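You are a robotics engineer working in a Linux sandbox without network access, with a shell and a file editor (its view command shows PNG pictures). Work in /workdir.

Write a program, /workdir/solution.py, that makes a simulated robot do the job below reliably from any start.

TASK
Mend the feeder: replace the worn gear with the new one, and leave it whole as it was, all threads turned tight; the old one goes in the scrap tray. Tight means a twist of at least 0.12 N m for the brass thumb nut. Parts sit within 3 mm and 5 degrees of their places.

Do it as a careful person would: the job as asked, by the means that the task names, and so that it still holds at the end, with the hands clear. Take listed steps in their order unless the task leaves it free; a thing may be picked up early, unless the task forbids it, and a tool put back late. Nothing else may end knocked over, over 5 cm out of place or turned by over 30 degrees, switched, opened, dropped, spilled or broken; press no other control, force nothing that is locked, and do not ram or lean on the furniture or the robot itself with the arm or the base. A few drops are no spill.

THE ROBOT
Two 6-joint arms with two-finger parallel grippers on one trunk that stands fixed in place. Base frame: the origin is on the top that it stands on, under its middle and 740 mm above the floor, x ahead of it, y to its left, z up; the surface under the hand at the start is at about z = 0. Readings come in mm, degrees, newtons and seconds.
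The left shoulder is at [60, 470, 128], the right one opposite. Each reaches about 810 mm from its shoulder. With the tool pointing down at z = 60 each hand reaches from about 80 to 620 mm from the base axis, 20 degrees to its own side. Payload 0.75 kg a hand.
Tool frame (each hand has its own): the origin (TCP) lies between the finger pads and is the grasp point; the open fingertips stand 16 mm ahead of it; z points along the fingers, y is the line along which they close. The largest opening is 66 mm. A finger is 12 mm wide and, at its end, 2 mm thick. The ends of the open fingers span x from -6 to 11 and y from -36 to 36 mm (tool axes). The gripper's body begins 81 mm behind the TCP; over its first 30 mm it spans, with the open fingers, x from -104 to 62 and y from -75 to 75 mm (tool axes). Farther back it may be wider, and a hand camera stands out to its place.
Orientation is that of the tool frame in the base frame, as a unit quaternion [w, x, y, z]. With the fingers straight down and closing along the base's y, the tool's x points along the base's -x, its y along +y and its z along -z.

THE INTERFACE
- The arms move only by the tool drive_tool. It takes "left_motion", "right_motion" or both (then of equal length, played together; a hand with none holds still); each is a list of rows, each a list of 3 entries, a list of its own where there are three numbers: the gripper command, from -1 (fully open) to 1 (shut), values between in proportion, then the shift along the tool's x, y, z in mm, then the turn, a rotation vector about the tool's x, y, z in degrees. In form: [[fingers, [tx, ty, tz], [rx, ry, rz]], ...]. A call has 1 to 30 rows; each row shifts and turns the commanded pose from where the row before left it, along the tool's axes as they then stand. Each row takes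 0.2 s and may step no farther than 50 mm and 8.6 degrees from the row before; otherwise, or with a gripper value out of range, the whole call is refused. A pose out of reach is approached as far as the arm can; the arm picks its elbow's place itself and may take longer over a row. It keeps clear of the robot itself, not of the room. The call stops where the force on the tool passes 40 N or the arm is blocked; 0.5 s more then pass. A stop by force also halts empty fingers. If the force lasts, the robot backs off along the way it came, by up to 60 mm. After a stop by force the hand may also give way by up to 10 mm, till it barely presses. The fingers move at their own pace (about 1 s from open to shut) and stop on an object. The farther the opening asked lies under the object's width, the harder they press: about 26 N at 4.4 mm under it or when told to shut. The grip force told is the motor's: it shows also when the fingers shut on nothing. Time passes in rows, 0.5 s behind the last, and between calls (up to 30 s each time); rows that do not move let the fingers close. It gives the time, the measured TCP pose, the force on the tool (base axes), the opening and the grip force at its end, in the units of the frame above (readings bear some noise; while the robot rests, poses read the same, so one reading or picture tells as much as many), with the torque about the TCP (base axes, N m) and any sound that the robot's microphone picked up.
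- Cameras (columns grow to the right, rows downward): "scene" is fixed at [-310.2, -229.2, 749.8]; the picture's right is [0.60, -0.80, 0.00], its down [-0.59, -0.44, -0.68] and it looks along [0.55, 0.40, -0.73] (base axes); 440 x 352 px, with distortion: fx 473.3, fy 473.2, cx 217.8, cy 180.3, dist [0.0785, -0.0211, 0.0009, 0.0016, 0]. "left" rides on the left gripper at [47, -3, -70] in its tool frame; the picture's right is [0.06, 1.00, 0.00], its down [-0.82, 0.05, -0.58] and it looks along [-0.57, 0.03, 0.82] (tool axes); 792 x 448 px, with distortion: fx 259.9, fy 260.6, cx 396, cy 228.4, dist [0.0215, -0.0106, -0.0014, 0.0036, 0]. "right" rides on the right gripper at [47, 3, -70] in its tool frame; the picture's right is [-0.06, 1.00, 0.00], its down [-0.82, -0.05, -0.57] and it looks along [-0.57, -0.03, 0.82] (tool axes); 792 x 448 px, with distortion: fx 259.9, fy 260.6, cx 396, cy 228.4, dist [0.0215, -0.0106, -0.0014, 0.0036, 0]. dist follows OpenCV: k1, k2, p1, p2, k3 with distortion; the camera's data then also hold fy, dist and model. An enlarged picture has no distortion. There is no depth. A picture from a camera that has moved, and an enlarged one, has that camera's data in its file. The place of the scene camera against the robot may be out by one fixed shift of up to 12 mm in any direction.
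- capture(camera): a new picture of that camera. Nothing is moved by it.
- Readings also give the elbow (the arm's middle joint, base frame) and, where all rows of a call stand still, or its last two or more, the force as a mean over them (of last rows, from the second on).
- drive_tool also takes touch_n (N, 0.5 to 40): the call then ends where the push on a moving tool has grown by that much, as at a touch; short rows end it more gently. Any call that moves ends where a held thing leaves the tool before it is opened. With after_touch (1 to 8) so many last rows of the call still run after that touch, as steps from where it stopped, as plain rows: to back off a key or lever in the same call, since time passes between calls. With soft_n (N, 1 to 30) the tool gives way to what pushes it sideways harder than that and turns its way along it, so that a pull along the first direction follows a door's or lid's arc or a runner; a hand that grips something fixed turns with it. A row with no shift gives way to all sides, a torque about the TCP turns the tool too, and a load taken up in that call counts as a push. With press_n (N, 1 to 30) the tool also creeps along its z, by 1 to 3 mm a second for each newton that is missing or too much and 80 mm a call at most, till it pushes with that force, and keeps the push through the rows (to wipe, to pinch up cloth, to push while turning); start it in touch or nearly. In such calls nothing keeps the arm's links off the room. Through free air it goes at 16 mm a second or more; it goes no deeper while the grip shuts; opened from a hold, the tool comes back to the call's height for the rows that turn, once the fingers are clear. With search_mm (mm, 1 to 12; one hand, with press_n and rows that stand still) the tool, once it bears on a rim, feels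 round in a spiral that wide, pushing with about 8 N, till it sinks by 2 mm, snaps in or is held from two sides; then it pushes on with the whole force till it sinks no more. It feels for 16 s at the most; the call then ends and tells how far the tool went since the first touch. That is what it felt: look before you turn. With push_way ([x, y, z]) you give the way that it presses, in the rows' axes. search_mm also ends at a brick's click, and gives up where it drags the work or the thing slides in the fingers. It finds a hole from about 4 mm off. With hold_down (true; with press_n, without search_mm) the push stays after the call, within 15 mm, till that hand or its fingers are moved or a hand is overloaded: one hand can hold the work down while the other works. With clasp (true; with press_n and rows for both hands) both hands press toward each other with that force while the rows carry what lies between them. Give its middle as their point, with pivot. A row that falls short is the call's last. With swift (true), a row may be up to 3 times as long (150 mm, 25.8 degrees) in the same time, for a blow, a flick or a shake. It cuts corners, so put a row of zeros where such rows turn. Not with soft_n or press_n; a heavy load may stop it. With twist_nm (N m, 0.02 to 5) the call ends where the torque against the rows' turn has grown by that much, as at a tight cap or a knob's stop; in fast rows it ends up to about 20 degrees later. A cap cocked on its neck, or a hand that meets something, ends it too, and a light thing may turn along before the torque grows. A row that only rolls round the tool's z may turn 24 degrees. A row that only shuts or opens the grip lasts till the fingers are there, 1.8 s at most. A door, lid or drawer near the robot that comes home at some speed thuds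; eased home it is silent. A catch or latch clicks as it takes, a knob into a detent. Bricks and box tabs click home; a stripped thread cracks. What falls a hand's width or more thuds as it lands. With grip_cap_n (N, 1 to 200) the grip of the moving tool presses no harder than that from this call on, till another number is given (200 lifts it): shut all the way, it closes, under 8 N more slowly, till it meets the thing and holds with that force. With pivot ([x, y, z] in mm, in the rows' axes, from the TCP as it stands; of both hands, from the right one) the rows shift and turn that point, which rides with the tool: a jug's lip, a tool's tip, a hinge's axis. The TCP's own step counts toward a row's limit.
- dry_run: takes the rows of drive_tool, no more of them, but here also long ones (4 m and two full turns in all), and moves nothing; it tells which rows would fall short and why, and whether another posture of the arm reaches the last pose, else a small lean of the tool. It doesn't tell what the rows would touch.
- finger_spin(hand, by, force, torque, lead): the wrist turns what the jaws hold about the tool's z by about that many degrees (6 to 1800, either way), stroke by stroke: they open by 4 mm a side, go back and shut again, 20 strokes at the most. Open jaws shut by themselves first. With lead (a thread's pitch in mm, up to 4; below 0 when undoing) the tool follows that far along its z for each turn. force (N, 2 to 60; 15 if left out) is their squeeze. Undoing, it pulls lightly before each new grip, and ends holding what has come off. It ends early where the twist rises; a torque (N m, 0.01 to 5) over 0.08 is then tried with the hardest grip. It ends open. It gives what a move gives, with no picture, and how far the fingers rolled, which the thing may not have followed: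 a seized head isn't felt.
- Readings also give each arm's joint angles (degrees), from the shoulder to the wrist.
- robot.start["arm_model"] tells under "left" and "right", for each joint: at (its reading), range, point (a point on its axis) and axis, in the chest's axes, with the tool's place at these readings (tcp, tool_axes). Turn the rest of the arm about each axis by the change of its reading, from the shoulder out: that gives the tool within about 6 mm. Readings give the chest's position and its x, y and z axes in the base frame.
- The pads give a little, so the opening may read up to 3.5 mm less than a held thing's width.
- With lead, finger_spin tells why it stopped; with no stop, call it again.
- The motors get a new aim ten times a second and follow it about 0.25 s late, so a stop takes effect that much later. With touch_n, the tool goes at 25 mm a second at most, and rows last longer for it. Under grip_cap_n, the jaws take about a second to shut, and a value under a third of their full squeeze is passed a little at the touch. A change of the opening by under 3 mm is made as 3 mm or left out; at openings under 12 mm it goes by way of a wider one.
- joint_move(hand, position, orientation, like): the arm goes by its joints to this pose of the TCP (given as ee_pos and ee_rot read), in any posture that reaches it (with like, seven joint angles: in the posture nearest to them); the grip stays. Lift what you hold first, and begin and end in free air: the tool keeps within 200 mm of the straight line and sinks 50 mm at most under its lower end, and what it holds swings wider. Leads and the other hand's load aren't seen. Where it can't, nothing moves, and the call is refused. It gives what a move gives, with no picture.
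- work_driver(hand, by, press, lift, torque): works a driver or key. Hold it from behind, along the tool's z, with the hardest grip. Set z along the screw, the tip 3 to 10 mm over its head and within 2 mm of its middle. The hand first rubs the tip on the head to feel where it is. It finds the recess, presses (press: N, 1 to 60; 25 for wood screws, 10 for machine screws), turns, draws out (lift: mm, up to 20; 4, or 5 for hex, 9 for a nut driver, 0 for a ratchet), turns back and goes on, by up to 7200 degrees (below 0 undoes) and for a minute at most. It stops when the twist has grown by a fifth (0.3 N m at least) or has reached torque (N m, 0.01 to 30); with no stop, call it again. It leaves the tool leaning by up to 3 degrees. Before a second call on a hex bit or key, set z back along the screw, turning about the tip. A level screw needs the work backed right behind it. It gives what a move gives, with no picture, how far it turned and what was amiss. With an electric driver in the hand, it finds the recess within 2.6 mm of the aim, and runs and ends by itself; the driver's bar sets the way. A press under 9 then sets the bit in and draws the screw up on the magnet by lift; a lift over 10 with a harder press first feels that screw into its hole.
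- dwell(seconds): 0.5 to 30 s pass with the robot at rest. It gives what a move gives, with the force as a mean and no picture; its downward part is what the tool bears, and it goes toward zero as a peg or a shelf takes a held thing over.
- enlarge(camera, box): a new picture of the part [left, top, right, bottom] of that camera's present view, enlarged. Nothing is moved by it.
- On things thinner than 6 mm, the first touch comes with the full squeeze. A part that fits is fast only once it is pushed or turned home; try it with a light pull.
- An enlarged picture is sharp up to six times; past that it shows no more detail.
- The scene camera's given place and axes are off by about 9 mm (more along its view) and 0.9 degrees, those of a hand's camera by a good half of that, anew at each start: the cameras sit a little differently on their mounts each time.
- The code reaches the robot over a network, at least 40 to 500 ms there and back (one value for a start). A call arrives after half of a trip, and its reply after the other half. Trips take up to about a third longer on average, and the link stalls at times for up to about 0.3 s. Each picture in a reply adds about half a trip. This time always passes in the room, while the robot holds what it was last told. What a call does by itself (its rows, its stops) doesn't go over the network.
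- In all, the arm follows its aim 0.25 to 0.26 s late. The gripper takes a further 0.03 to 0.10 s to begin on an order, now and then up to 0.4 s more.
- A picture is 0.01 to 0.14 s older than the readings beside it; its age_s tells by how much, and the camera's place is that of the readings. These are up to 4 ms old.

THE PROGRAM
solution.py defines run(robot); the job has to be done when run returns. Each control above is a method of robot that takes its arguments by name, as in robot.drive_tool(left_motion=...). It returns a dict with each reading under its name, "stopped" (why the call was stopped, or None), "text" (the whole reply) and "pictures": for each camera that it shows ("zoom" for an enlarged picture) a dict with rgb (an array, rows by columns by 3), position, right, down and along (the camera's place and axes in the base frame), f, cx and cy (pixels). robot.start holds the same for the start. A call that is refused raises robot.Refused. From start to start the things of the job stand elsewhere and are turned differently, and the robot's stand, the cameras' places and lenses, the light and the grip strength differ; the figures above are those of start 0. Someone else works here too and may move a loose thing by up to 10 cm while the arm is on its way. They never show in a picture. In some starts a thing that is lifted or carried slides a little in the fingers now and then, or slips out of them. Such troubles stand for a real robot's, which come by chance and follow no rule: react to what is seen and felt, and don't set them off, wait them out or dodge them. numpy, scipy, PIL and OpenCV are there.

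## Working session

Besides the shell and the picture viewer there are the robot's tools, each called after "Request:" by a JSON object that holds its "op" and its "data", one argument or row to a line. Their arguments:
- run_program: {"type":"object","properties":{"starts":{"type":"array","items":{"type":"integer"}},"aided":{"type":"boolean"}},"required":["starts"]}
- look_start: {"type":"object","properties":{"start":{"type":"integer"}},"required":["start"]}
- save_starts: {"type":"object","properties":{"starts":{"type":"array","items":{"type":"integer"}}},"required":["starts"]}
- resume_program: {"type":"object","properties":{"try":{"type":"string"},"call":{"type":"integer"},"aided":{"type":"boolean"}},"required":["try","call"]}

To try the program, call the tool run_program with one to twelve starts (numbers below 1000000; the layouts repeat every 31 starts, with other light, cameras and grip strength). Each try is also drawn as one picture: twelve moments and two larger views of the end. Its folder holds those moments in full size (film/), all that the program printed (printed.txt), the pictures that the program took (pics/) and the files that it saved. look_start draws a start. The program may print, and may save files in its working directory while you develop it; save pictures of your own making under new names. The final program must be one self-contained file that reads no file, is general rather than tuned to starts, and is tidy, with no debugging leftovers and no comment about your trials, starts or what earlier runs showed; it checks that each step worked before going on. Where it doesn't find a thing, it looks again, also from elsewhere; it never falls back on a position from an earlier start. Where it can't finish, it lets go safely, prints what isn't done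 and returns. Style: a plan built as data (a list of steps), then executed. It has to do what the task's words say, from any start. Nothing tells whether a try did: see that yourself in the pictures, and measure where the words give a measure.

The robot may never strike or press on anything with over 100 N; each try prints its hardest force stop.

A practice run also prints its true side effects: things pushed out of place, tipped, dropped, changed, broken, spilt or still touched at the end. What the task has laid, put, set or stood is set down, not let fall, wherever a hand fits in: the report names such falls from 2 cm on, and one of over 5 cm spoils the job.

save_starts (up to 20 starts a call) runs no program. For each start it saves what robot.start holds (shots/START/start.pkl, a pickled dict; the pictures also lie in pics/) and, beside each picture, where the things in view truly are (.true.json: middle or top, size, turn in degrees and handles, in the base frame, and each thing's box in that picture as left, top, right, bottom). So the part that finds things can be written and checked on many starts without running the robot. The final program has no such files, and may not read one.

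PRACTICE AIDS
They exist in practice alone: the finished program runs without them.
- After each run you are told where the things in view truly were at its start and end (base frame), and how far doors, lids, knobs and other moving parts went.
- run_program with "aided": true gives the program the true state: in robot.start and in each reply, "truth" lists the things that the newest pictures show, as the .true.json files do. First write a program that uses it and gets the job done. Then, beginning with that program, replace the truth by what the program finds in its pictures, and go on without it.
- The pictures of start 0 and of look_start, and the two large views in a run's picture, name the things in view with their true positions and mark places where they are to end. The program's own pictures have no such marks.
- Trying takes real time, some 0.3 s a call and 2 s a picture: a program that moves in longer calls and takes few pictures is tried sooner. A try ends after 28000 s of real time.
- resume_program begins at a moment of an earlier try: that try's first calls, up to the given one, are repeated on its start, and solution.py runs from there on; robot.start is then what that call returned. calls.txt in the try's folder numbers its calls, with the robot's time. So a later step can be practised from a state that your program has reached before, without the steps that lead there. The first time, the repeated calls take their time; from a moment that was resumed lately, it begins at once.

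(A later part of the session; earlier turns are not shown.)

```bash
cd /workdir; grep -v -E "overview|lower|settle|route" runs/050_start90/debug.txt | cut -c1-200 | head -150
```

```text
1440 == step 7 set_aside ('lever',) call 1
1440   grip cost 226.15 slant 40.78 rest 90 to 78.00 room 11.60
1448   lever 25 0.15 [  0.79 -15.67   6.02  11.53   2.18  -1.53] at [ 144.34 -125.08   10.33] #0
1485   sighting lever 0.85 [ 161.52 -128.79   -2.37] -95.86 0.32
1485   sighting lever 0.80 [  87.4  -120.82   -1.05] 83.59 0.86
1492   identify lever [  0.93   0.93   0.89   0.72   0.7    0.68 172.89 172.89 151.47  84.93  84.46  52.34] [ 156.22 -126.2    19.71] 179.38 #7
1492   lever 3 0.93 [-0.14 -0.13 -0.18 -0.11  0.4  -0.07] at [ 156.25 -126.19   19.64] #8
1526   cross [562 173 179 562 173 179 529 151 178] 3 ['#9', '#10']
1534   lever 10 0.94 [-0.21 -0.91 -1.11 -0.2   0.31 -0.08] at [ 155.46 -126.18   20.57] #11
1534   grip cost 240.39 slant 16.00 rest 180 to 132.00 room 16.89
1543   lever 25 0.99 [ 0.92 -0.25 -0.21  0.14  0.22 -0.25] at [ 155.3  -125.24   20.79] #12
1546   lever 6 0.99 [-0.41 -0.05  0.59  0.37 -0.08  0.19] at [ 155.21 -125.64   20.19] #13
1551   take lever [-0.44 -0.54  1.29  0.74  0.2  -0.  ] -6.30
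1552   opening 10.80
1555   place lever inf False
1555   place lever 50.48 (array([108.,  72.]), np.float64(0.0))
1562   room 28.00 #14
1567   down lever [108.72  70.87   0.62] 179.56
1584   identify lever [  0.99   0.99   0.93   0.88   0.79   0.79 194.37 194.37 176.07 147.13 122.61 122.61] [129.89  75.35  19.19] 179.20 #15
1584   lever 3 0.99 [ 0.23  0.04  0.25  0.   -0.68 -0.02] at [129.91  75.29  19.04] #16
1617   cross [578 194 179 578 194 179 560 176 178 532 147 175 367 123   1 367 123   1] 6 ['#17', '#18']
1621   lever 10 0.98 [ 0.36  0.79 -1.08  0.14 -0.75 -0.12] at [130.66  75.42  20.37] #19
1621   grip cost 242.80 slant 0.00 rest 180 to 128.00 room 23.24
1629   lever 25 0.98 [ 0.72  0.81 -0.08  0.07 -0.    0.01] at [131.48  76.13  20.44] #20
1632   lever 6 0.97 [ 0.05  0.36  0.53  0.24  0.36 -0.08] at [131.84  76.17  19.91] #21
1642   take lever [ 0.59 -0.21 -0.51 -0.54 -0.11 -0.06] -5.40
1644   opening 10.80
1647   place lever 7.80 (array([108.,  84.]), np.float64(-30.00000000000003))
1650   room 22.40 #22
1659   down lever [106.22  83.54   0.1 ] 128.44
1668   identify lever [  0.96   0.99   0.99   0.98   0.81   0.78 158.83 110.05 110.05 108.18 107.07  97.52] [119.44  69.62  24.79] 98.89 #23
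1668   lever 3 0.79 [-2.57 -0.9   0.24  0.06  0.19 -0.08] at [119.59  69.3   22.07] #24
1699   cross [450 110  90 450 110  90 449 108  90 434  96  89 -22 159  99 -45 107  84 -98  98  96] 7 ['#25', '#26']
1703   lever 10 1.00 [-0.99  0.5  -0.79 -0.27 -0.92  0.43] at [134.49  83.73   5.95] #27
1703   grip cost 151.47 slant 0.00 rest 90 to 44.00 room 24.88
1711   lever 25 0.79 [ 1.01 -0.56 -2.31  0.11  0.24 -0.23] at [135.17  85.99   4.9 ] #28
1713   lever 6 0.67 [-1.75 -0.12  0.42 -0.04  0.31  0.01] at [134.86  85.71   6.64] #29
1722   take lever [-0.09  0.41  0.7  -0.41  0.01  0.16] -2.90
1723   opening 12.50
1726   place lever 7.82 (array([120.,  96.]), np.float64(-30.00000000000003))
1729   room 24.00 #30
1735   down lever [120.18  94.99   0.49] 43.92
1748   identify lever [  0.99   0.99   0.99   0.99   0.8    0.88 178.17 178.12 178.12 176.53 102.26  99.77] [142.98  82.92   5.17] 88.96 #31
1748   lever 3 0.99 [ 0.35  0.03 -0.1  -0.05 -0.68 -0.05] at [143.    82.91   5.05] #32
1782   cross [523 178  89 523 178  89 523 178  89 521 177  89] 4 ['#33', '#34']
1786   lever 10 0.92 [-0.27  0.77 -1.59 -0.33 -0.78  0.25] at [144.34  83.88   5.67] #35
1786   grip cost 134.05 slant 0.00 rest 90 to 32.00 room 19.01
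1791   lever 25 0.98 [-0.85 -0.53 -0.08 -0.02 -0.39 -0.2 ] at [143.91  84.2    6.52] #36
1794   lever 6 0.96 [ 0.44  0.39 -0.49 -0.12 -0.65  0.11] at [144.48  84.45   6.07] #37
1800   take lever [ 0.08 -0.23  1.4  -0.41 -0.09  0.45] -5.30
1801   opening 12.50
1804   place lever 12.47 (array([108.,  84.]), np.float64(-30.00000000000003))
1808   room 19.99 #38
1815   down lever [108.12  84.46   0.4 ] 31.85
1824   identify lever [  1.     1.     1.     0.99   0.91   0.86 182.43 181.84 181.84 178.44 122.76 112.95] [128.5   69.4    4.85] 89.20 #39
1824   lever 3 1.00 [ 0.35  0.04 -0.09 -0.08 -0.52 -0.1 ] at [128.51  69.4    4.8 ] #40
1856   cross [526 182  89 526 182  89 525 182  89 522 178  89 372 123  88 349 113  92] 6 ['#41', '#42']
1860   lever 10 0.99 [-0.99  0.27 -0.63 -0.51 -0.82  0.05] at [128.94  69.74   6.25] #43
1860   grip cost 155.51 slant 0.00 rest 90 to 44.00 room 16.52
1868   lever 25 0.79 [ 1.13  0.17 -2.39  0.    0.39 -0.14] at [130.23  71.75   5.09] #44
1870   lever 6 0.68 [-1.56 -0.14  0.27 -0.04  0.18  0.16] at [129.99  71.59   6.64] #45
1877   take lever [ 0.03 -0.13  0.52 -0.34 -0.01  0.1 ] -4.60
1878   opening 12.50
1881   place lever 7.81 (array([120.,  96.]), np.float64(-30.00000000000003))
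1884   room 24.00 #46
1890   down lever [120.84  96.08   1.08] 44.04
1902   identify lever [  0.99   0.99   0.96   0.97   0.86   0.83 152.48 152.48 144.77 141.04 122.54 109.01] [144.01  85.46   4.96] 88.61 #47
1902   lever 3 0.95 [ 0.36  0.02 -0.19 -0.13 -0.81  0.04] at [144.04  85.51   4.96] #48
1929   cross [497 152  89 497 152  89 488 141  89 487 145  89  77 123  81 -66 109  99] 6 ['#49', '#50']
1932   lever 10 0.99 [-0.43  0.72 -0.95 -0.24 -0.76  0.2 ] at [145.01  85.84   5.75] #51
1932   grip cost 134.09 slant 0.00 rest 90 to 32.00 room 20.92
1937   lever 25 0.98 [-0.68 -0.94 -0.87 -0.08 -0.4  -0.22] at [144.6   87.05   6.42] #52
1941   lever 6 0.97 [ 0.52  0.64 -0.27 -0.06 -0.61  0.02] at [145.28  86.98   5.89] #53
1948   take lever [ 0.63 -0.7  -0.24 -0.93 -0.16 -0.06] -4.20
1950   opening 12.50
1953   place lever 12.47 (array([108.,  84.]), np.float64(-30.00000000000003))
1957   room 19.99 #54
1960     TEXT stopped in row 8 (left hand): the held thing left the tool; the commanded pose is now the measured one
1960     STOPPED stopped in row 8 (left hand): the held thing left the tool; the commanded pose is now the measured one [122.77  90.41  57.08]
1993   sighting lever 0.65 [89.41 51.01 -0.57] 107.73 0.80
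1993   sighting lever 0.95 [125.59  75.02   3.14] -111.52 89.73
1993   sighting lever 0.92 [71.28 59.91  1.67] 106.84 57.06
1993   sighting lever 0.78 [146.86  56.89   7.93] -71.05 54.48
2008   identify lever [  0.97   0.92   0.86   1.     1.     0.98 159.64 145.28 122.98 110.61 110.61 106.75] [130.15  79.18   7.59] 89.83 #61
2008   lever 3 1.00 [ 6.04  1.69  0.22 -0.57 -0.1  -0.15] at [131.36  79.3    4.83] #62
2047   cross [ 512  160   90  444  111   90  444  111   90  443  104   90  439  107   90  361  145   88  323  123   89 -122  100   80] 8 ['#63', '#64']
2052   lever 10 0.97 [ 4.84  1.43  0.38 -0.83 -0.77  0.07] at [131.16  79.07   6.04] #65
2052   grip cost 132.73 slant 0.00 rest 90 to 32.00 room 20.35
2058   lever 25 0.99 [-0.61  0.33 -0.83  0.01 -0.34 -0.1 ] at [131.22  79.97   6.64] #66
2060   lever 6 0.92 [ 0.22  0.18  0.25 -0.18 -0.48  0.09] at [131.46  79.79   6.43] #67
2068   take lever [-0.74 -0.66 -0.4  -0.89  0.04  0.07] -4.00
2069   opening 12.50
2072   place lever 13.96 (array([132., 132.]), np.float64(-30.00000000000003))
2077   room 19.99 #68
2084   down lever [131.84 130.5    0.01] 31.50
2094   identify lever [  0.96   0.92   0.92   0.92   0.86   0.73 185.58 166.61 133.9  133.9  116.92  90.3 ] [151.86 110.27  -2.68] 7.53 #69
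2094   lever 3 0.96 [-0.08  0.04 -0.18 -0.03  0.2   0.03] at [151.93 110.3   -2.87] #70
2124   cross [523 186   8 504 167   7 471 134   1 471 134   1 452 117   5] 5 ['#71', '#72']
2129   lever 10 0.96 [-0.99  0.8   0.9   0.24  0.21  0.14] at [153.13 110.77  -1.91] #73
2129   grip cost 5.09 slant 7.32 rest 0 to False room 30.33
2134   lever 25 0.95 [-1.55 -0.88  3.26 -0.37  0.27  0.2 ] at [153.4  112.9    1.12] #74
2137   lever 6 0.97 [-0.45 -0.03 -0.38 -0.44  0.42  0.12] at [153.59 113.26   0.69] #75
2142   take lever [ 0.35  0.27 -0.19 -0.54 -0.15  0.09] 3.60
2143   opening 11.00
2146   in hand lever 0.91 [-0.44  0.03  0.34  0.14 -0.37  0.25] #76
2155 !! DROP lever -2.65 -16.20 129.05
2159    truth [([247.0, -52.0, 11.0], 173.0, 90)]
2191   sighting lever 0.66 [231.21 -62.64  13.63] 69.72 1.90
2198   identify lever [  0.99   0.8    0.8    0.8    0.73   0.74 183.92 107.31 105.66 103.19  94.33  94.08] [288.13 -56.48   5.87] 90.69 #83
2198   lever 3 0.99 [ 0.17 -0.03 -0.03 -0.08  0.25  0.  ] at [288.17 -56.39   5.41] #84
2227   cross [578 184  91] 1 ['#85', '#86']
2238   lever 10 1.00 [ 0.28 -1.73  0.54 -0.03 -0.34 -0.68] at [286.39 -56.3    5.3 ] #87
2238    found [256.68 -55.52  10.69] lean 89.66 from feeder [-77.24 -78.65  10.69]
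2242 == step 7 set_aside ('lever',) call 322
2242   grip cost 362.04 slant 16.00 rest 90 to 48.00 room 20.64
2255   lever 25 0.85 [-1.12 -2.45  0.79  0.64 -0.28  0.21] at [283.83 -56.14   6.46] #88
2261   lever 6 0.74 [ 0.9  -0.1  -0.44 -0.47  0.38  0.68] at [283.9  -55.71   5.55] #89
2273   take lever [-0.43 -0.28  0.04  0.25  0.01 -0.48] 6.50
2274   opening 12.70
2277   place lever 12.46 (array([108.,  84.]), np.float64(-30.00000000000003))
2282   room 19.99 #90
2290   down lever [110.19  81.7    2.4 ] 47.49
2298   identify lever [  1.     1.     1.     1.     0.93   0.89 184.06 183.81 183.81 182.65 153.01 146.49] [134.3   73.77   5.45] 89.18 #91
2298   lever 3 1.00 [ 0.22  0.01 -0.07 -0.02 -0.57  0.03] at [134.31  73.75   5.36] #92
2332   cross [532 184  89 532 184  89 532 184  89 526 183  89 395 153  88 387 136  91 383 146  91 364 144  92] 9 ['#93', '#94']
2338   lever 10 1.00 [-0.29  1.31 -1.58 -0.12 -0.19  0.01] at [136.18  74.41   5.88] #95
2338   grip cost 151.07 slant 0.00 rest 90 to 32.00 room 15.67
2344   lever 25 0.99 [-0.29 -0.69  0.32 -0.03 -0.94 -0.19] at [135.42  74.48   6.17] #96
2346   lever 6 0.94 [-0.18  0.25 -0.63 -0.14 -0.68  0.24] at [135.95  74.91   6.33] #97
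2355   take lever [ 0.82  0.06  0.69  0.34 -0.18 -0.26] -2.00
2356   opening 12.50
2359   place lever 12.49 (array([108.,  84.]), np.float64(-30.00000000000003))
2363   room 19.99 #98
2370   down lever [106.49  83.56   0.98] 31.11
2379   identify lever [  1.     1.     1.     0.93   0.89   0.89 184.72 184.72 184.58 153.48 146.65 146.14] [127.46  70.05   5.41] 89.26 #99
2379   lever 3 1.00 [ 0.22  0.01 -0.07 -0.07 -0.46  0.05] at [127.45  70.04   5.39] #100
2415   cross [529 185  89 529 185  89 528 185  89 408 153  89 387 146  91 382 147  90 369 112  91 216 122  63] 8 ['#101', '#102']
2420   lever 10 1.00 [-0.1   1.74 -1.1  -0.05 -0.26 -0.  ] at [129.47  70.1    5.71] #103
2420   grip cost 155.47 slant 16.00 rest 90 to 48.00 room 22.33
2426   lever 25 0.87 [-0.31  0.02  0.7  -0.   -0.11  0.12] at [129.15  69.48   6.02] #104
2429   lever 6 0.76 [ 0.49  0.18 -0.39 -0.37  0.39  0.47] at [129.5   69.73   5.53] #105
2432   take lever [-0.91 -0.06  0.08  0.03  0.06 -0.54] 6.90
2433   opening 12.70
2436   place lever 12.44 (array([108.,  84.]), np.float64(-30.00000000000003))
2441   room 19.99 #106
2449   down lever [107.02  82.95  -0.05] 47.36
2458   identify lever [  1.     1.     1.     0.89   0.89   0.84 184.06 183.99 183.99 146.05 145.92 125.54] [130.06  73.04   5.25] 89.25 #107
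2458   lever 3 1.00 [ 0.23  0.01 -0.06 -0.01 -0.52 -0.03] at [130.06  73.02   5.16] #108
2493   cross [536 184  89 534 184  89 534 184  89 388 146  92 388 146  91 374 113  90 220 126  64] 7 ['#109', '#110']
2498   lever 10 1.00 [-0.76  1.23 -1.04 -0.14 -0.27  0.02] at [131.61  73.3    6.16] #111
```

```bash
cd /workdir && grep -v -E "overview|lower|settle|route" runs/050_start90/debug.txt | cut -c1-180 | sed -n 151,260p | grep -v -E "lever (3|10) |identify"; grep -E " t19(5[0-9]|60)\." runs/050_start90/trace.txt | cut -c1-220
```

```text
2498   grip cost 154.20 slant 0.00 rest 90 to 44.00 room 18.96
2505   lever 25 0.93 [ 0.39 -1.02 -1.59 -0.12  1.02 -0.26] at [131.48  75.18   5.76] #112
2508   lever 6 0.66 [-1.18  0.38  0.14  0.04 -0.36  0.25] at [131.74  74.87   6.94] #113
2513   take lever [-0.66 -0.16  0.83 -0.35 -0.    0.04] -3.80
2514   opening 12.50
2518   place lever 7.80 (array([120.,  96.]), np.float64(-30.00000000000003))
2521   room 24.00 #114
2527   down lever [119.69  94.51   2.1 ] 43.38
2574   cross [528 184  89 527 183  89 527 183  89 406 149  88 383 143  92 382 143  91 316 126  65] 7 ['#117', '#118']
2579   grip cost 134.03 slant 0.00 rest 90 to 32.00 room 19.31
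2583   lever 25 0.99 [-0.57 -0.4  -0.08 -0.03 -0.54 -0.1 ] at [143.2   84.08   6.68] #120
2588   lever 6 0.95 [ 0.77  0.04 -0.53 -0.   -0.58  0.01] at [143.48  84.52   5.9 ] #121
2592   take lever [-0.25 -0.03  0.53  0.25  0.16 -0.03] 4.30
2593   opening 12.50
2596   place lever 12.46 (array([108.,  84.]), np.float64(-30.00000000000003))
2600   room 21.58 #122
2607   down lever [107.03  82.68   1.02] 30.91
2647   cross [527 166   1 527 166   1 385 111 179 385 111 179 119 153  14] 5 ['#125', '#126']
2651   grip cost 18.31 slant 0.00 rest 0 to False room 12.18
2656   lever 25 0.95 [-1.11  0.18 -0.18 -0.09 -0.02  0.15] at [129.41  69.67   0.25] #128
2659   lever 6 0.96 [-0.36  0.32  0.1   0.04 -0.08 -0.  ] at [129.87  69.81   0.34] #129
2664   take lever [-0.09 -0.3   0.71 -0.38 -0.15  0.05] -5.60
2665   opening 11.20
2668   in hand lever 0.93 [-0.06  0.1   0.02  0.15 -0.05  0.28] #130
2673 !! DROP lever 10.11 17.28 111.72
2676    truth [([127.0, -46.0, 70.0], -154.0, 62)]
2705   sighting lever 0.68 [ 117.5  -102.7     3.68] 169.48 56.43
2711   feeder 25 0.86 [-0.13  0.34 -0.06 -0.02  0.11 -0.06] at [149.34 -29.76  -0.06] #137
2711   at feeder #138
2711   sighting lever 0.95 [124.22 -72.32  57.09] -157.08 61.73
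2711   sighting lever 0.62 [134.23 -20.96  79.3 ] 173.14 174.15
2773   cross [537 179  63 535 175  62 535 175  62 534 173  62 534 173  62 396 140 124 392 116  53 372 118 126] 12 ['#141', '#142']
2779    found [139.15 -47.81  68.82] lean 62.38 from feeder [-11.07  17.87  68.82]
2779   grip cost 240.26 slant 13.71 rest 57 to 2.04 room 1.67
2792   lever 25 0.94 [ 3.83  0.32 -4.95  0.18  0.26 -1.29] at [118.27 -71.46  58.2 ] #144
2797   lever 6 0.94 [ 0.    0.57  0.26  0.35 -0.06 -0.24] at [118.42 -72.07  58.12] #145
2804   take lever [-0.21  0.25  0.49  0.42  0.26  0.21] -1.60
2805   opening 21.50
2810   place lever 11.65 (array([192., 168.]), np.float64(150.0))
2816   room 22.40 #146
2823   down lever [192.29 165.62   0.25] 2.11
2863   cross [531 161   1 531 161   1 475 112   4 373 106 179 373 106 179 370 174  12] 6 ['#149', '#150']
2867   grip cost 12.90 slant 0.00 rest 0 to False room 20.04
2875   lever 25 0.97 [-1.49 -1.34 -0.33 -0.21  0.09  0.17] at [211.45 145.89   0.41] #152
2877   lever 6 0.91 [-0.36  0.14 -0.49 -0.1   0.03  0.05] at [211.74 146.13  -0.08] #153
2884   take lever [ 0.04  0.48  0.85 -0.37 -0.21  0.02] -4.80
2885   opening 11.20
2888   in hand lever 0.72 [ 0.22  0.02  0.   -0.42  0.14  0.4 ] #154
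2888   place lever 7.07 (array([120., 120.]), np.float64(29.999999999999996))
2896   room 20.00 #155
2896   in hand lever 0.80 [ 0.1   0.01 -0.15 -0.03 -0.13 -0.12] #156
2902   down lever [129.74  90.96  -0.41] 0.92
2907   lever 5 0.93 [ 0.08 -0.22 -0.25  0.26 -0.19  0.17] at [120.2  117.25  -0.55] #157
2909 == step 7 set_aside ('lever',) call 597
2909   grip cost 10.14 slant 0.00 rest 0 to False room 35.81
2912   lever 25 0.97 [-0.15  0.01  1.03  0.06 -0.1   0.  ] at [120.07 117.2    0.48] #158
2915   lever 6 0.93 [ 0.28  0.33 -0.33  0.1  -0.04 -0.05] at [120.14 117.62   0.14] #159
2919   take lever [-0.18 -0.65  1.43 -0.16 -0.    0.03] 4.00
2920   opening 11.20
2923   in hand lever 0.88 [-0.24 -0.08  0.35 -0.06 -0.94  0.47] #160
2930 !! DROP lever -11.04 21.70 137.25
2933    truth [([-46.0, -139.0, 11.0], -40.0, 90)]
2961   sighting lever 0.84 [ -35.84 -169.38    3.4 ] -4.03 90.20
3009   cross [566 178  89 566 178  89 566 178  89 557 169  89] 4 ['#169', '#170']
3016    found [ -34.44 -139.69   12.72] lean 90.03 from feeder [ -1.25 214.02  12.72]
3019 == step 7 set_aside ('lever',) call 640
3019   grip cost 581.02 slant 33.00 rest 90 to 66.00 room 34.13
3030   lever 25 0.91 [ 1.02  1.94  2.94  0.41  0.87 -0.16] at [ -42.75 -169.34    6.7 ] #172
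3036   lever 6 0.86 [-0.57 -0.67 -0.6  -0.25  0.77  0.44] at [ -41.91 -169.05    7.28] #173
3051   take lever [ 0.85  0.12 -0.25 -0.04  0.28  0.15] 3.80
3052   opening 12.50
3055   place lever inf False
3055   place lever 42.19 (array([ 48., -72.]), np.float64(-149.99999999999997))
3063     TEXT right hand out of reach, approached as far as the arm can: row 26 (row 26: the arm would meet the robot's body; short by 23.0 mm and 0.0 degrees)
3064   place lever 8.66 (array([ 204., -132.]), np.float64(180.0))
3068   room 17.58 #174
3073   down lever [ 205.26 -132.03    0.42] 90.05
3116   cross [552 183  89 552 183  89 551 181  89 550 184  89 396 114  91 395 121  91 383 152  89 379 148  89] 12 ['#177', '#178']
3121   grip cost 190.88 slant 16.00 rest 90 to 18.00 room 8.99
3132   lever 25 1.00 [-0.16  3.84  1.76  0.07 -0.09  0.12] at [ 171.59 -136.85    6.65] #180
3138   lever 6 0.98 [ 0.07  0.03 -0.26 -0.06  0.56 -0.13] at [ 171.56 -137.11    6.57] #181
3142   take lever [-0.73  0.5   0.61  0.5   0.23 -0.04] 3.70
3143   opening 12.70
3147   place lever 12.37 (array([120.,  96.]), np.float64(-30.00000000000003))
3157   room 24.00 #182
3164   down lever [119.    96.06   1.4 ] 17.85
3210   cross [524 164   1 524 164   1 357 106 179 357 106 179 176 172  13] 5 ['#185', '#186']
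3214   grip cost 15.26 slant 0.00 rest 0 to False room 16.34
3219   lever 25 0.96 [-1.23  0.06  0.06 -0.04 -0.04  0.11] at [136.96  78.94   0.56] #188
210 t1950.5 l n2 g1.00 [0.7, -0.6, -6.8, 0.1, 0.2, 0.0] p[117.1, 89.0, 36.1] q[81.5, 16.9, 105.7, -0.1, 60.7, -36.2] F[0.6, -1.8, -5.8] T[-0.26, 0.02, 0.04] w12.5/33 
211 t1952.7 l n7 g1.00 [1.5, -1.9, -50.8, -0.0, -0.1, 0.1] p[117.1, 87.2, 87.1] q[81.6, 12.7, 101.1, -0.1, 69.5, -36.1] F[0.7, -1.0, -6.7] T[-0.24, 0.03, 0.03] w12.5/33 
212 t1956.7 l n8 g1.00 [14.3, -3.4, -7.1, 0.1, 0.1, 2.4] p[119.5, 97.6, 108.3] q[80.9, 8.8, 102.3, 0.0, 71.1, -39.4] F[-1.0, -1.2, 3.1] T[0.19, -0.1, 0.01] w12.5/34 
214 t1959.8 l n9 g1.00 [17.9, 2.6, 49.5, 0.0, -61.1, 0.8] p[115.1, 93.3, 58.7] q[61.2, 6.4, 133.9, 78.5, 42.9, -122.9] F[-0.3, 1.6, -0.2] T[-0.09, 0.09, -0.02] w0.0/26 stopped in row 8 (left hand): the held thing left th
215 t1960.9 l n1 g0.76 [0.0, 0.0, 0.0, 0.0, 0.0, 0.0] p[115.2, 93.0, 58.8] q[61.2, 6.4, 133.9, 78.6, 42.9, -123.1] F[-0.4, -0.1, 1.1] T[0.09, -0.19, 0.05] w8.0/0 
```

```bash
cd /workdir; ls; ls src dev tmp | head -150; wc -l src/*.py tmp/final_047.py; diff -r tmp/src_ctx10a src | head -500
```

```text
dev
pics
runs
shots
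solution.py
src
start0
tmp
dev:
__pycache__
an1.py
an10.py
an11.py
an12.py
an13.py
an14.py
an15.py
an16.py
an17.py
an18.py
an19.py
an2.py
an20.py
an21.py
an22.py
an23.py
an24.py
an25.py
an26.py
an27.py
an3.py
an4.py
an5.py
an6.py
an7.py
an8.py
an9.py
ba.py
build.py
drift.py
ed.py
final.py
lev.py
lib.py
lint.py
mont.py
off.py
pics.py
room.py
sheet.py
show.py
sight.py
sight2.py
summ.py
t1.py
t10.py
t11.py
t12.py
t13.py
t14.py
t15.py
t16.py
t17.py
t18.py
t19.py
t2.py
t20.py
t21.py
t3.py
t4.py
t5.py
t6.py
t7.py
t8.py
t9.py
teeth.py
x1.py
x10.py
x11.py
x2.py
x3.py
x4.py
x5.py
x6.py
x7.py
x8.py
x9.py
xd.py
xh.py
xl.py

src:
a_geom.py
b_shape.py
b_things.py
c_view.py
d_arm.py
e_see.py
f_bench.py
g_job.py

tmp:
an6.pkl
ba5.pkl
d0.png
d1.png
d10.png
d11.png
d12.png
d13.png
d14.png
d15.png
d16.png
d17.png
d18.png
d19.png
d2.png
d20.png
d21.png
d22.png
d23.png
d24.png
d25.png
d26.png
d27.png
d3.png
d4.png
d5.png
d6.png
d7.png
d8.png
d9.png
final.py
final_047.py
m.png
m1.png
nuts.pkl
sheet0.png
sheet1.png
src_ctx10a
src_ctx4a
src_ctx5a
src_ctx5b
src_ctx6a
src_ctx7a
src_ctx8a
src_ctx9a
src_ctx9b
    85 src/a_geom.py
   139 src/b_shape.py
    84 src/b_things.py
   198 src/c_view.py
   278 src/d_arm.py
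   290 src/e_see.py
   456 src/f_bench.py
   530 src/g_job.py
  1982 tmp/final_047.py
  4042 total
diff -r tmp/src_ctx10a/e_see.py src/e_see.py
5a6
> TUMBLES = [(25, 60), (50, 36), (75, 30), (105, 30), (130, 36), (155, 60)]        # tips, and steps of spin, all round
36c37
<                  rests=((0,),), mark=None):
---
>                  rests=((0,),), ends=(), mark=None):
43,44c44,48
<         self.rests = [Rest(shape, *rest) for rest in rests]
<         self.distinct = [rest for rest in self.rests if not (mark and rest.angle == 180)]     # by their outlines
---
>         self.stable = [Rest(shape, *rest) for rest in rests]
>         self.distinct = [rest for rest in self.stable if not (mark and rest.angle == 180)]    # by their outlines
>         self.rests = self.stable + [Rest(shape, *end) for end in ends]      # a long part may lean on something
>         self.tumbles = [Rest(shape, angle, spin=spin - 45)
>                         for angle, step in TUMBLES for spin in range(0, period, step) if ends]
49a54
>         self.cramped = None             # the arm that has had no room to tip it back
103c108,109
<                         (180, (0, -42, 4), 12, -90, 0)])
---
>                         (180, (0, -42, 4), 12, -90, 0)],
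>                  ends=[(90, (0, -2, 10), 12), (90, (0, -54, 10), 12, 180)])
105c111,112
<                  rests=[(0, (0, 0, 14), 14, 90), (124, (25, 8, 3), 6, 0, 34), (180, (0, 0, 2), 30, 0, 0)])
---
>                  rests=[(0, (0, 0, 14), 14, 90), (124, (25, 8, 3), 6, 0, 34), (180, (0, 0, 2), 30, 0, 0)],
>                  ends=[(90, (33, 0, 3), 30, 90)])
diff -r tmp/src_ctx10a/f_bench.py src/f_bench.py
8a9
> PROPS = [(0, 0, 58), (65, 0, 5), (-65, 0, 5), (0, 50, 5), (0, -50, 5)]      # where a long part may lean on the feeder
133,134c134,135
<     def watch(self, arm, point, height):
<         """Go where the hand's camera sees this point from that much above it."""
---
>     def watch(self, arm, point, height, side=(0, 0, 0)):
>         """Go where the hand's camera sees this point from that much above it, and aslant if a side is given."""
140c141,143
<                 options.append((self.cost(arm, tool) + 40 * back + 10 * self.hidden(tool @ arm.camera, point), tool))
---
>                 eye = tool @ arm.camera
>                 poor = 40 * back + 10 * self.hidden(eye, point) - 120 * unit(eye[:3, 3] - point) @ side
>                 options.append((self.cost(arm, tool) + poor, tool))
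273,274c276,277
<         """The poses of the best matches; those beyond the bare table, where the leaflet stands, come last."""
<         poses = []
---
>         """The best matches as (score, pose); those beyond the bare table, where the leaflet stands, come last."""
>         best = []
276c279
<             if score > 0.55 and (thing is self.feeder or all(apart(pose, better) > 25 for better in poses)):
---
>             if score > 0.55 and (thing is self.feeder or all(apart(pose, better) > 25 for _, better in best)):
278,279c281,282
<                 poses.append(pose)
<         return sorted(poses[:5], key=self.beyond)
---
>                 best.append((score, pose))
>         return sorted(best[:5], key=lambda sighting: self.beyond(sighting[1]))
296,297c299,300
<     def sightings_on_feeder(self, thing):
<         """Poses in which a part may lie loose on top of the feeder."""
---
>     def sightings_at_feeder(self, thing, rests, spots, slack):
>         """Poses in which a part may lie loose near these spots of the feeder."""
300c303
<         if not self.watch(arm, self.feeder.centre[:3, 3], 170):
---
>         if not (rests and self.watch(arm, self.feeder.centre[:3, 3], 170)):
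302,304c305,342
<         shot = self.look_at_feeder(arm, 25)
<         return self.likeliest(thing, [self.match(shot, thing, spot, 18, rest, 12)
<                                       for spot in apply(self.feeder.pose, PERCHES) for rest in thing.distinct])
---
>         self.look_at_feeder(arm, 25)
>         shot = Shot.of(arm, apply(self.feeder.pose, FEEDER.corners), slack + 10)
>         DEBUG("  at feeder", KEEP(shot, None, None))
>         return self.likeliest(thing, [self.match(shot, thing, spot, slack, rest, 12)
>                                       for spot in apply(self.feeder.pose, spots) for rest in rests])
> 
>     def candidates(self, thing):
>         """Poses in which a thing may lie. Near the feeder it is easily mistaken, so the likeliest is waited for."""
>         searches = [lambda: self.sightings(thing, thing.rests[:1])]
>         if thing.seat is not None:
>             searches += [lambda: self.sightings(thing, thing.distinct[1:]),
>                          lambda: self.sightings_at_feeder(thing, thing.distinct, PERCHES, 18),
>                          lambda: self.sightings_at_feeder(thing, thing.tumbles, PROPS, 45)]
>         doubtful = []
>         for score, pose in (sighting for search in searches for sighting in search()):
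>             if thing.seat is not None and score < 0.9 and apart(pose @ shift(*thing.middle), self.feeder.pose) < 100:
>                 doubtful.append((score, pose))
>             else:
>                 yield pose
>         yield from (pose for _, pose in sorted(doubtful, key=lambda sighting: -sighting[0]))
> 
>     def support(self, shot, thing, pose):
>         """How much of the outline of a thing in about this pose a picture bears out."""
>         others, about = self.scenery(shot, [thing]), inv(pose) @ shift(*apply(pose, thing.middle))
>         seen, share, _ = shot.view.locate(thing.shape, [inv(shot.eye) @ pose], 15, [5, 5, 5, 3, 3, 3], others, about)
>         return (2 * share - 1) * shot.view.outline(thing.shape, seen, others)[3].sum()
> 
>     def cross_check(self, arm, thing, rivals):
>         """A long part may have one outline in several poses. Of these matches, the one that fits from both sides."""
>         across = unit(np.cross(thing.pose[:3, np.ptp(thing.shape.corners, axis=0).argmax()], [0, 0, 1]))
>         shots = [Shot.of(arm, [thing.centre[:3, 3]], thing.radius + 20)
>                  for side in (across, -across) if self.watch(arm, thing.centre[:3, 3], 130, side)]
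>         totals = [length + sum(self.support(shot, thing, pose) for shot in shots) for _, length, pose in rivals]
>         _, length, pose = rivals[np.argmax(totals)]
>         DEBUG("  cross", np.array(sorted([(round(t), round(r[1]), round(lean(r[2]))) for t, r in zip(totals, rivals)])[::-1][:8]).ravel(), len(rivals), [KEEP(shot, thing, inv(shot.eye) @ pose) for shot in shots])
>         if max(totals) < (1 + 0.25 * len(shots)) * length:
>             raise Lost(thing)
>         return pose
309c347
<         tilt = 12 if thing.spot[2] > 30 else 8 if thing.shape in (LEVER, COVER) else 3      # it may lean on something
---
>         tilt = 12 if thing.spot[2] > 30 else 8 if thing.tumbles else 3      # it may lean on something
313,314c351,353
<         score, _, pose = max(matches, key=lambda match: (match[0] > 0.55, match[1]))
<         DEBUG("  identify", thing.name, np.array([m[:2] for m in matches]).T.ravel(), pose[:3, 3], lean(pose), KEEP(shot, thing, inv(arm.eye) @ pose))
---
>         matches += [self.match(shot, thing, thing.spot, slack / 2, rest, 12, yaw, 2) for rest in thing.tumbles]
>         score, length, pose = max(matches, key=lambda match: (match[0] > 0.55, match[1]))
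>         DEBUG("  identify", thing.name, np.array([m[:2] for m in sorted(matches,key=lambda m:-m[1])[:6]]).T.ravel(), pose[:3, 3], lean(pose), KEEP(shot, thing, inv(arm.eye) @ pose))
318a358,360
>         if thing.tumbles:
>             rivals = [match for match in matches if match[0] > 0.55 and match[1] > 0.6 * length]
>             thing.put(None, thing.trued(self.cross_check(arm, thing, rivals)))
362,364d403
<         searches = [lambda: self.sightings(thing, thing.rests[:1])]
<         if thing.seat is not None:
<             searches += [lambda: self.sightings(thing, thing.distinct[1:]), lambda: self.sightings_on_feeder(thing)]
370,371c409,410
<             if any(self.confirm(thing, pose) for search in searches for pose in search()):
<                 if thing.period == 180 and (inv(was) @ thing.pose)[0, 0] < 0:
---
>             if any(self.confirm(thing, pose) for pose in self.candidates(thing)):
>                 if thing.period == 180 and lean(thing.pose) < 20 and (inv(was) @ thing.pose)[0, 0] < 0:
391c430
<         footprint = np.vstack([apply(thing.stance, thing.shape.points), hand[hand[:, 2] < 35]])
---
>         footprint = np.vstack([apply(thing.stance, thing.shape.points), hand[hand[:, 2] < 30]])
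diff -r tmp/src_ctx10a/g_job.py src/g_job.py
62c62
<             options.append((100 + askew, grip, rest.width + 11, release))
---
>             options.append((100 + askew + 400 * (arm is thing.cramped), grip, rest.width + 11, release))
101a102,103
>         if release is None and apart(arm.pose, goal()) > 7:
>             raise Trouble(f"the fingers slide along the {thing.name} as they shut")
106a109,110
>         if thing.on is None and apart(thing.centre, self.feeder.pose) < 75:
>             height = max(height, FEEDER.corners[:, 2].max() - thing.spot[2])
155a160,163
>             if place is None and thing.release is not None:     # leave it, as it lies, for the other arm to tip back
>                 hands = [rest.pose @ inv(thing.local) for rest in thing.stable]
>                 thing.release, thing.cramped = min(hands, key=lambda hand: lean(hand @ DOWN)), arm
>                 place = self.free_place(thing, arms := self.arms)
175c183
<         for _ in range(6):
---
>         for _ in range(7):
182c190
<             self.park(thing.on, [thing.on] if thing.on in able else self.arms)
---
>             self.park(thing.on, self.arms if thing.release is None else [thing.on])
```

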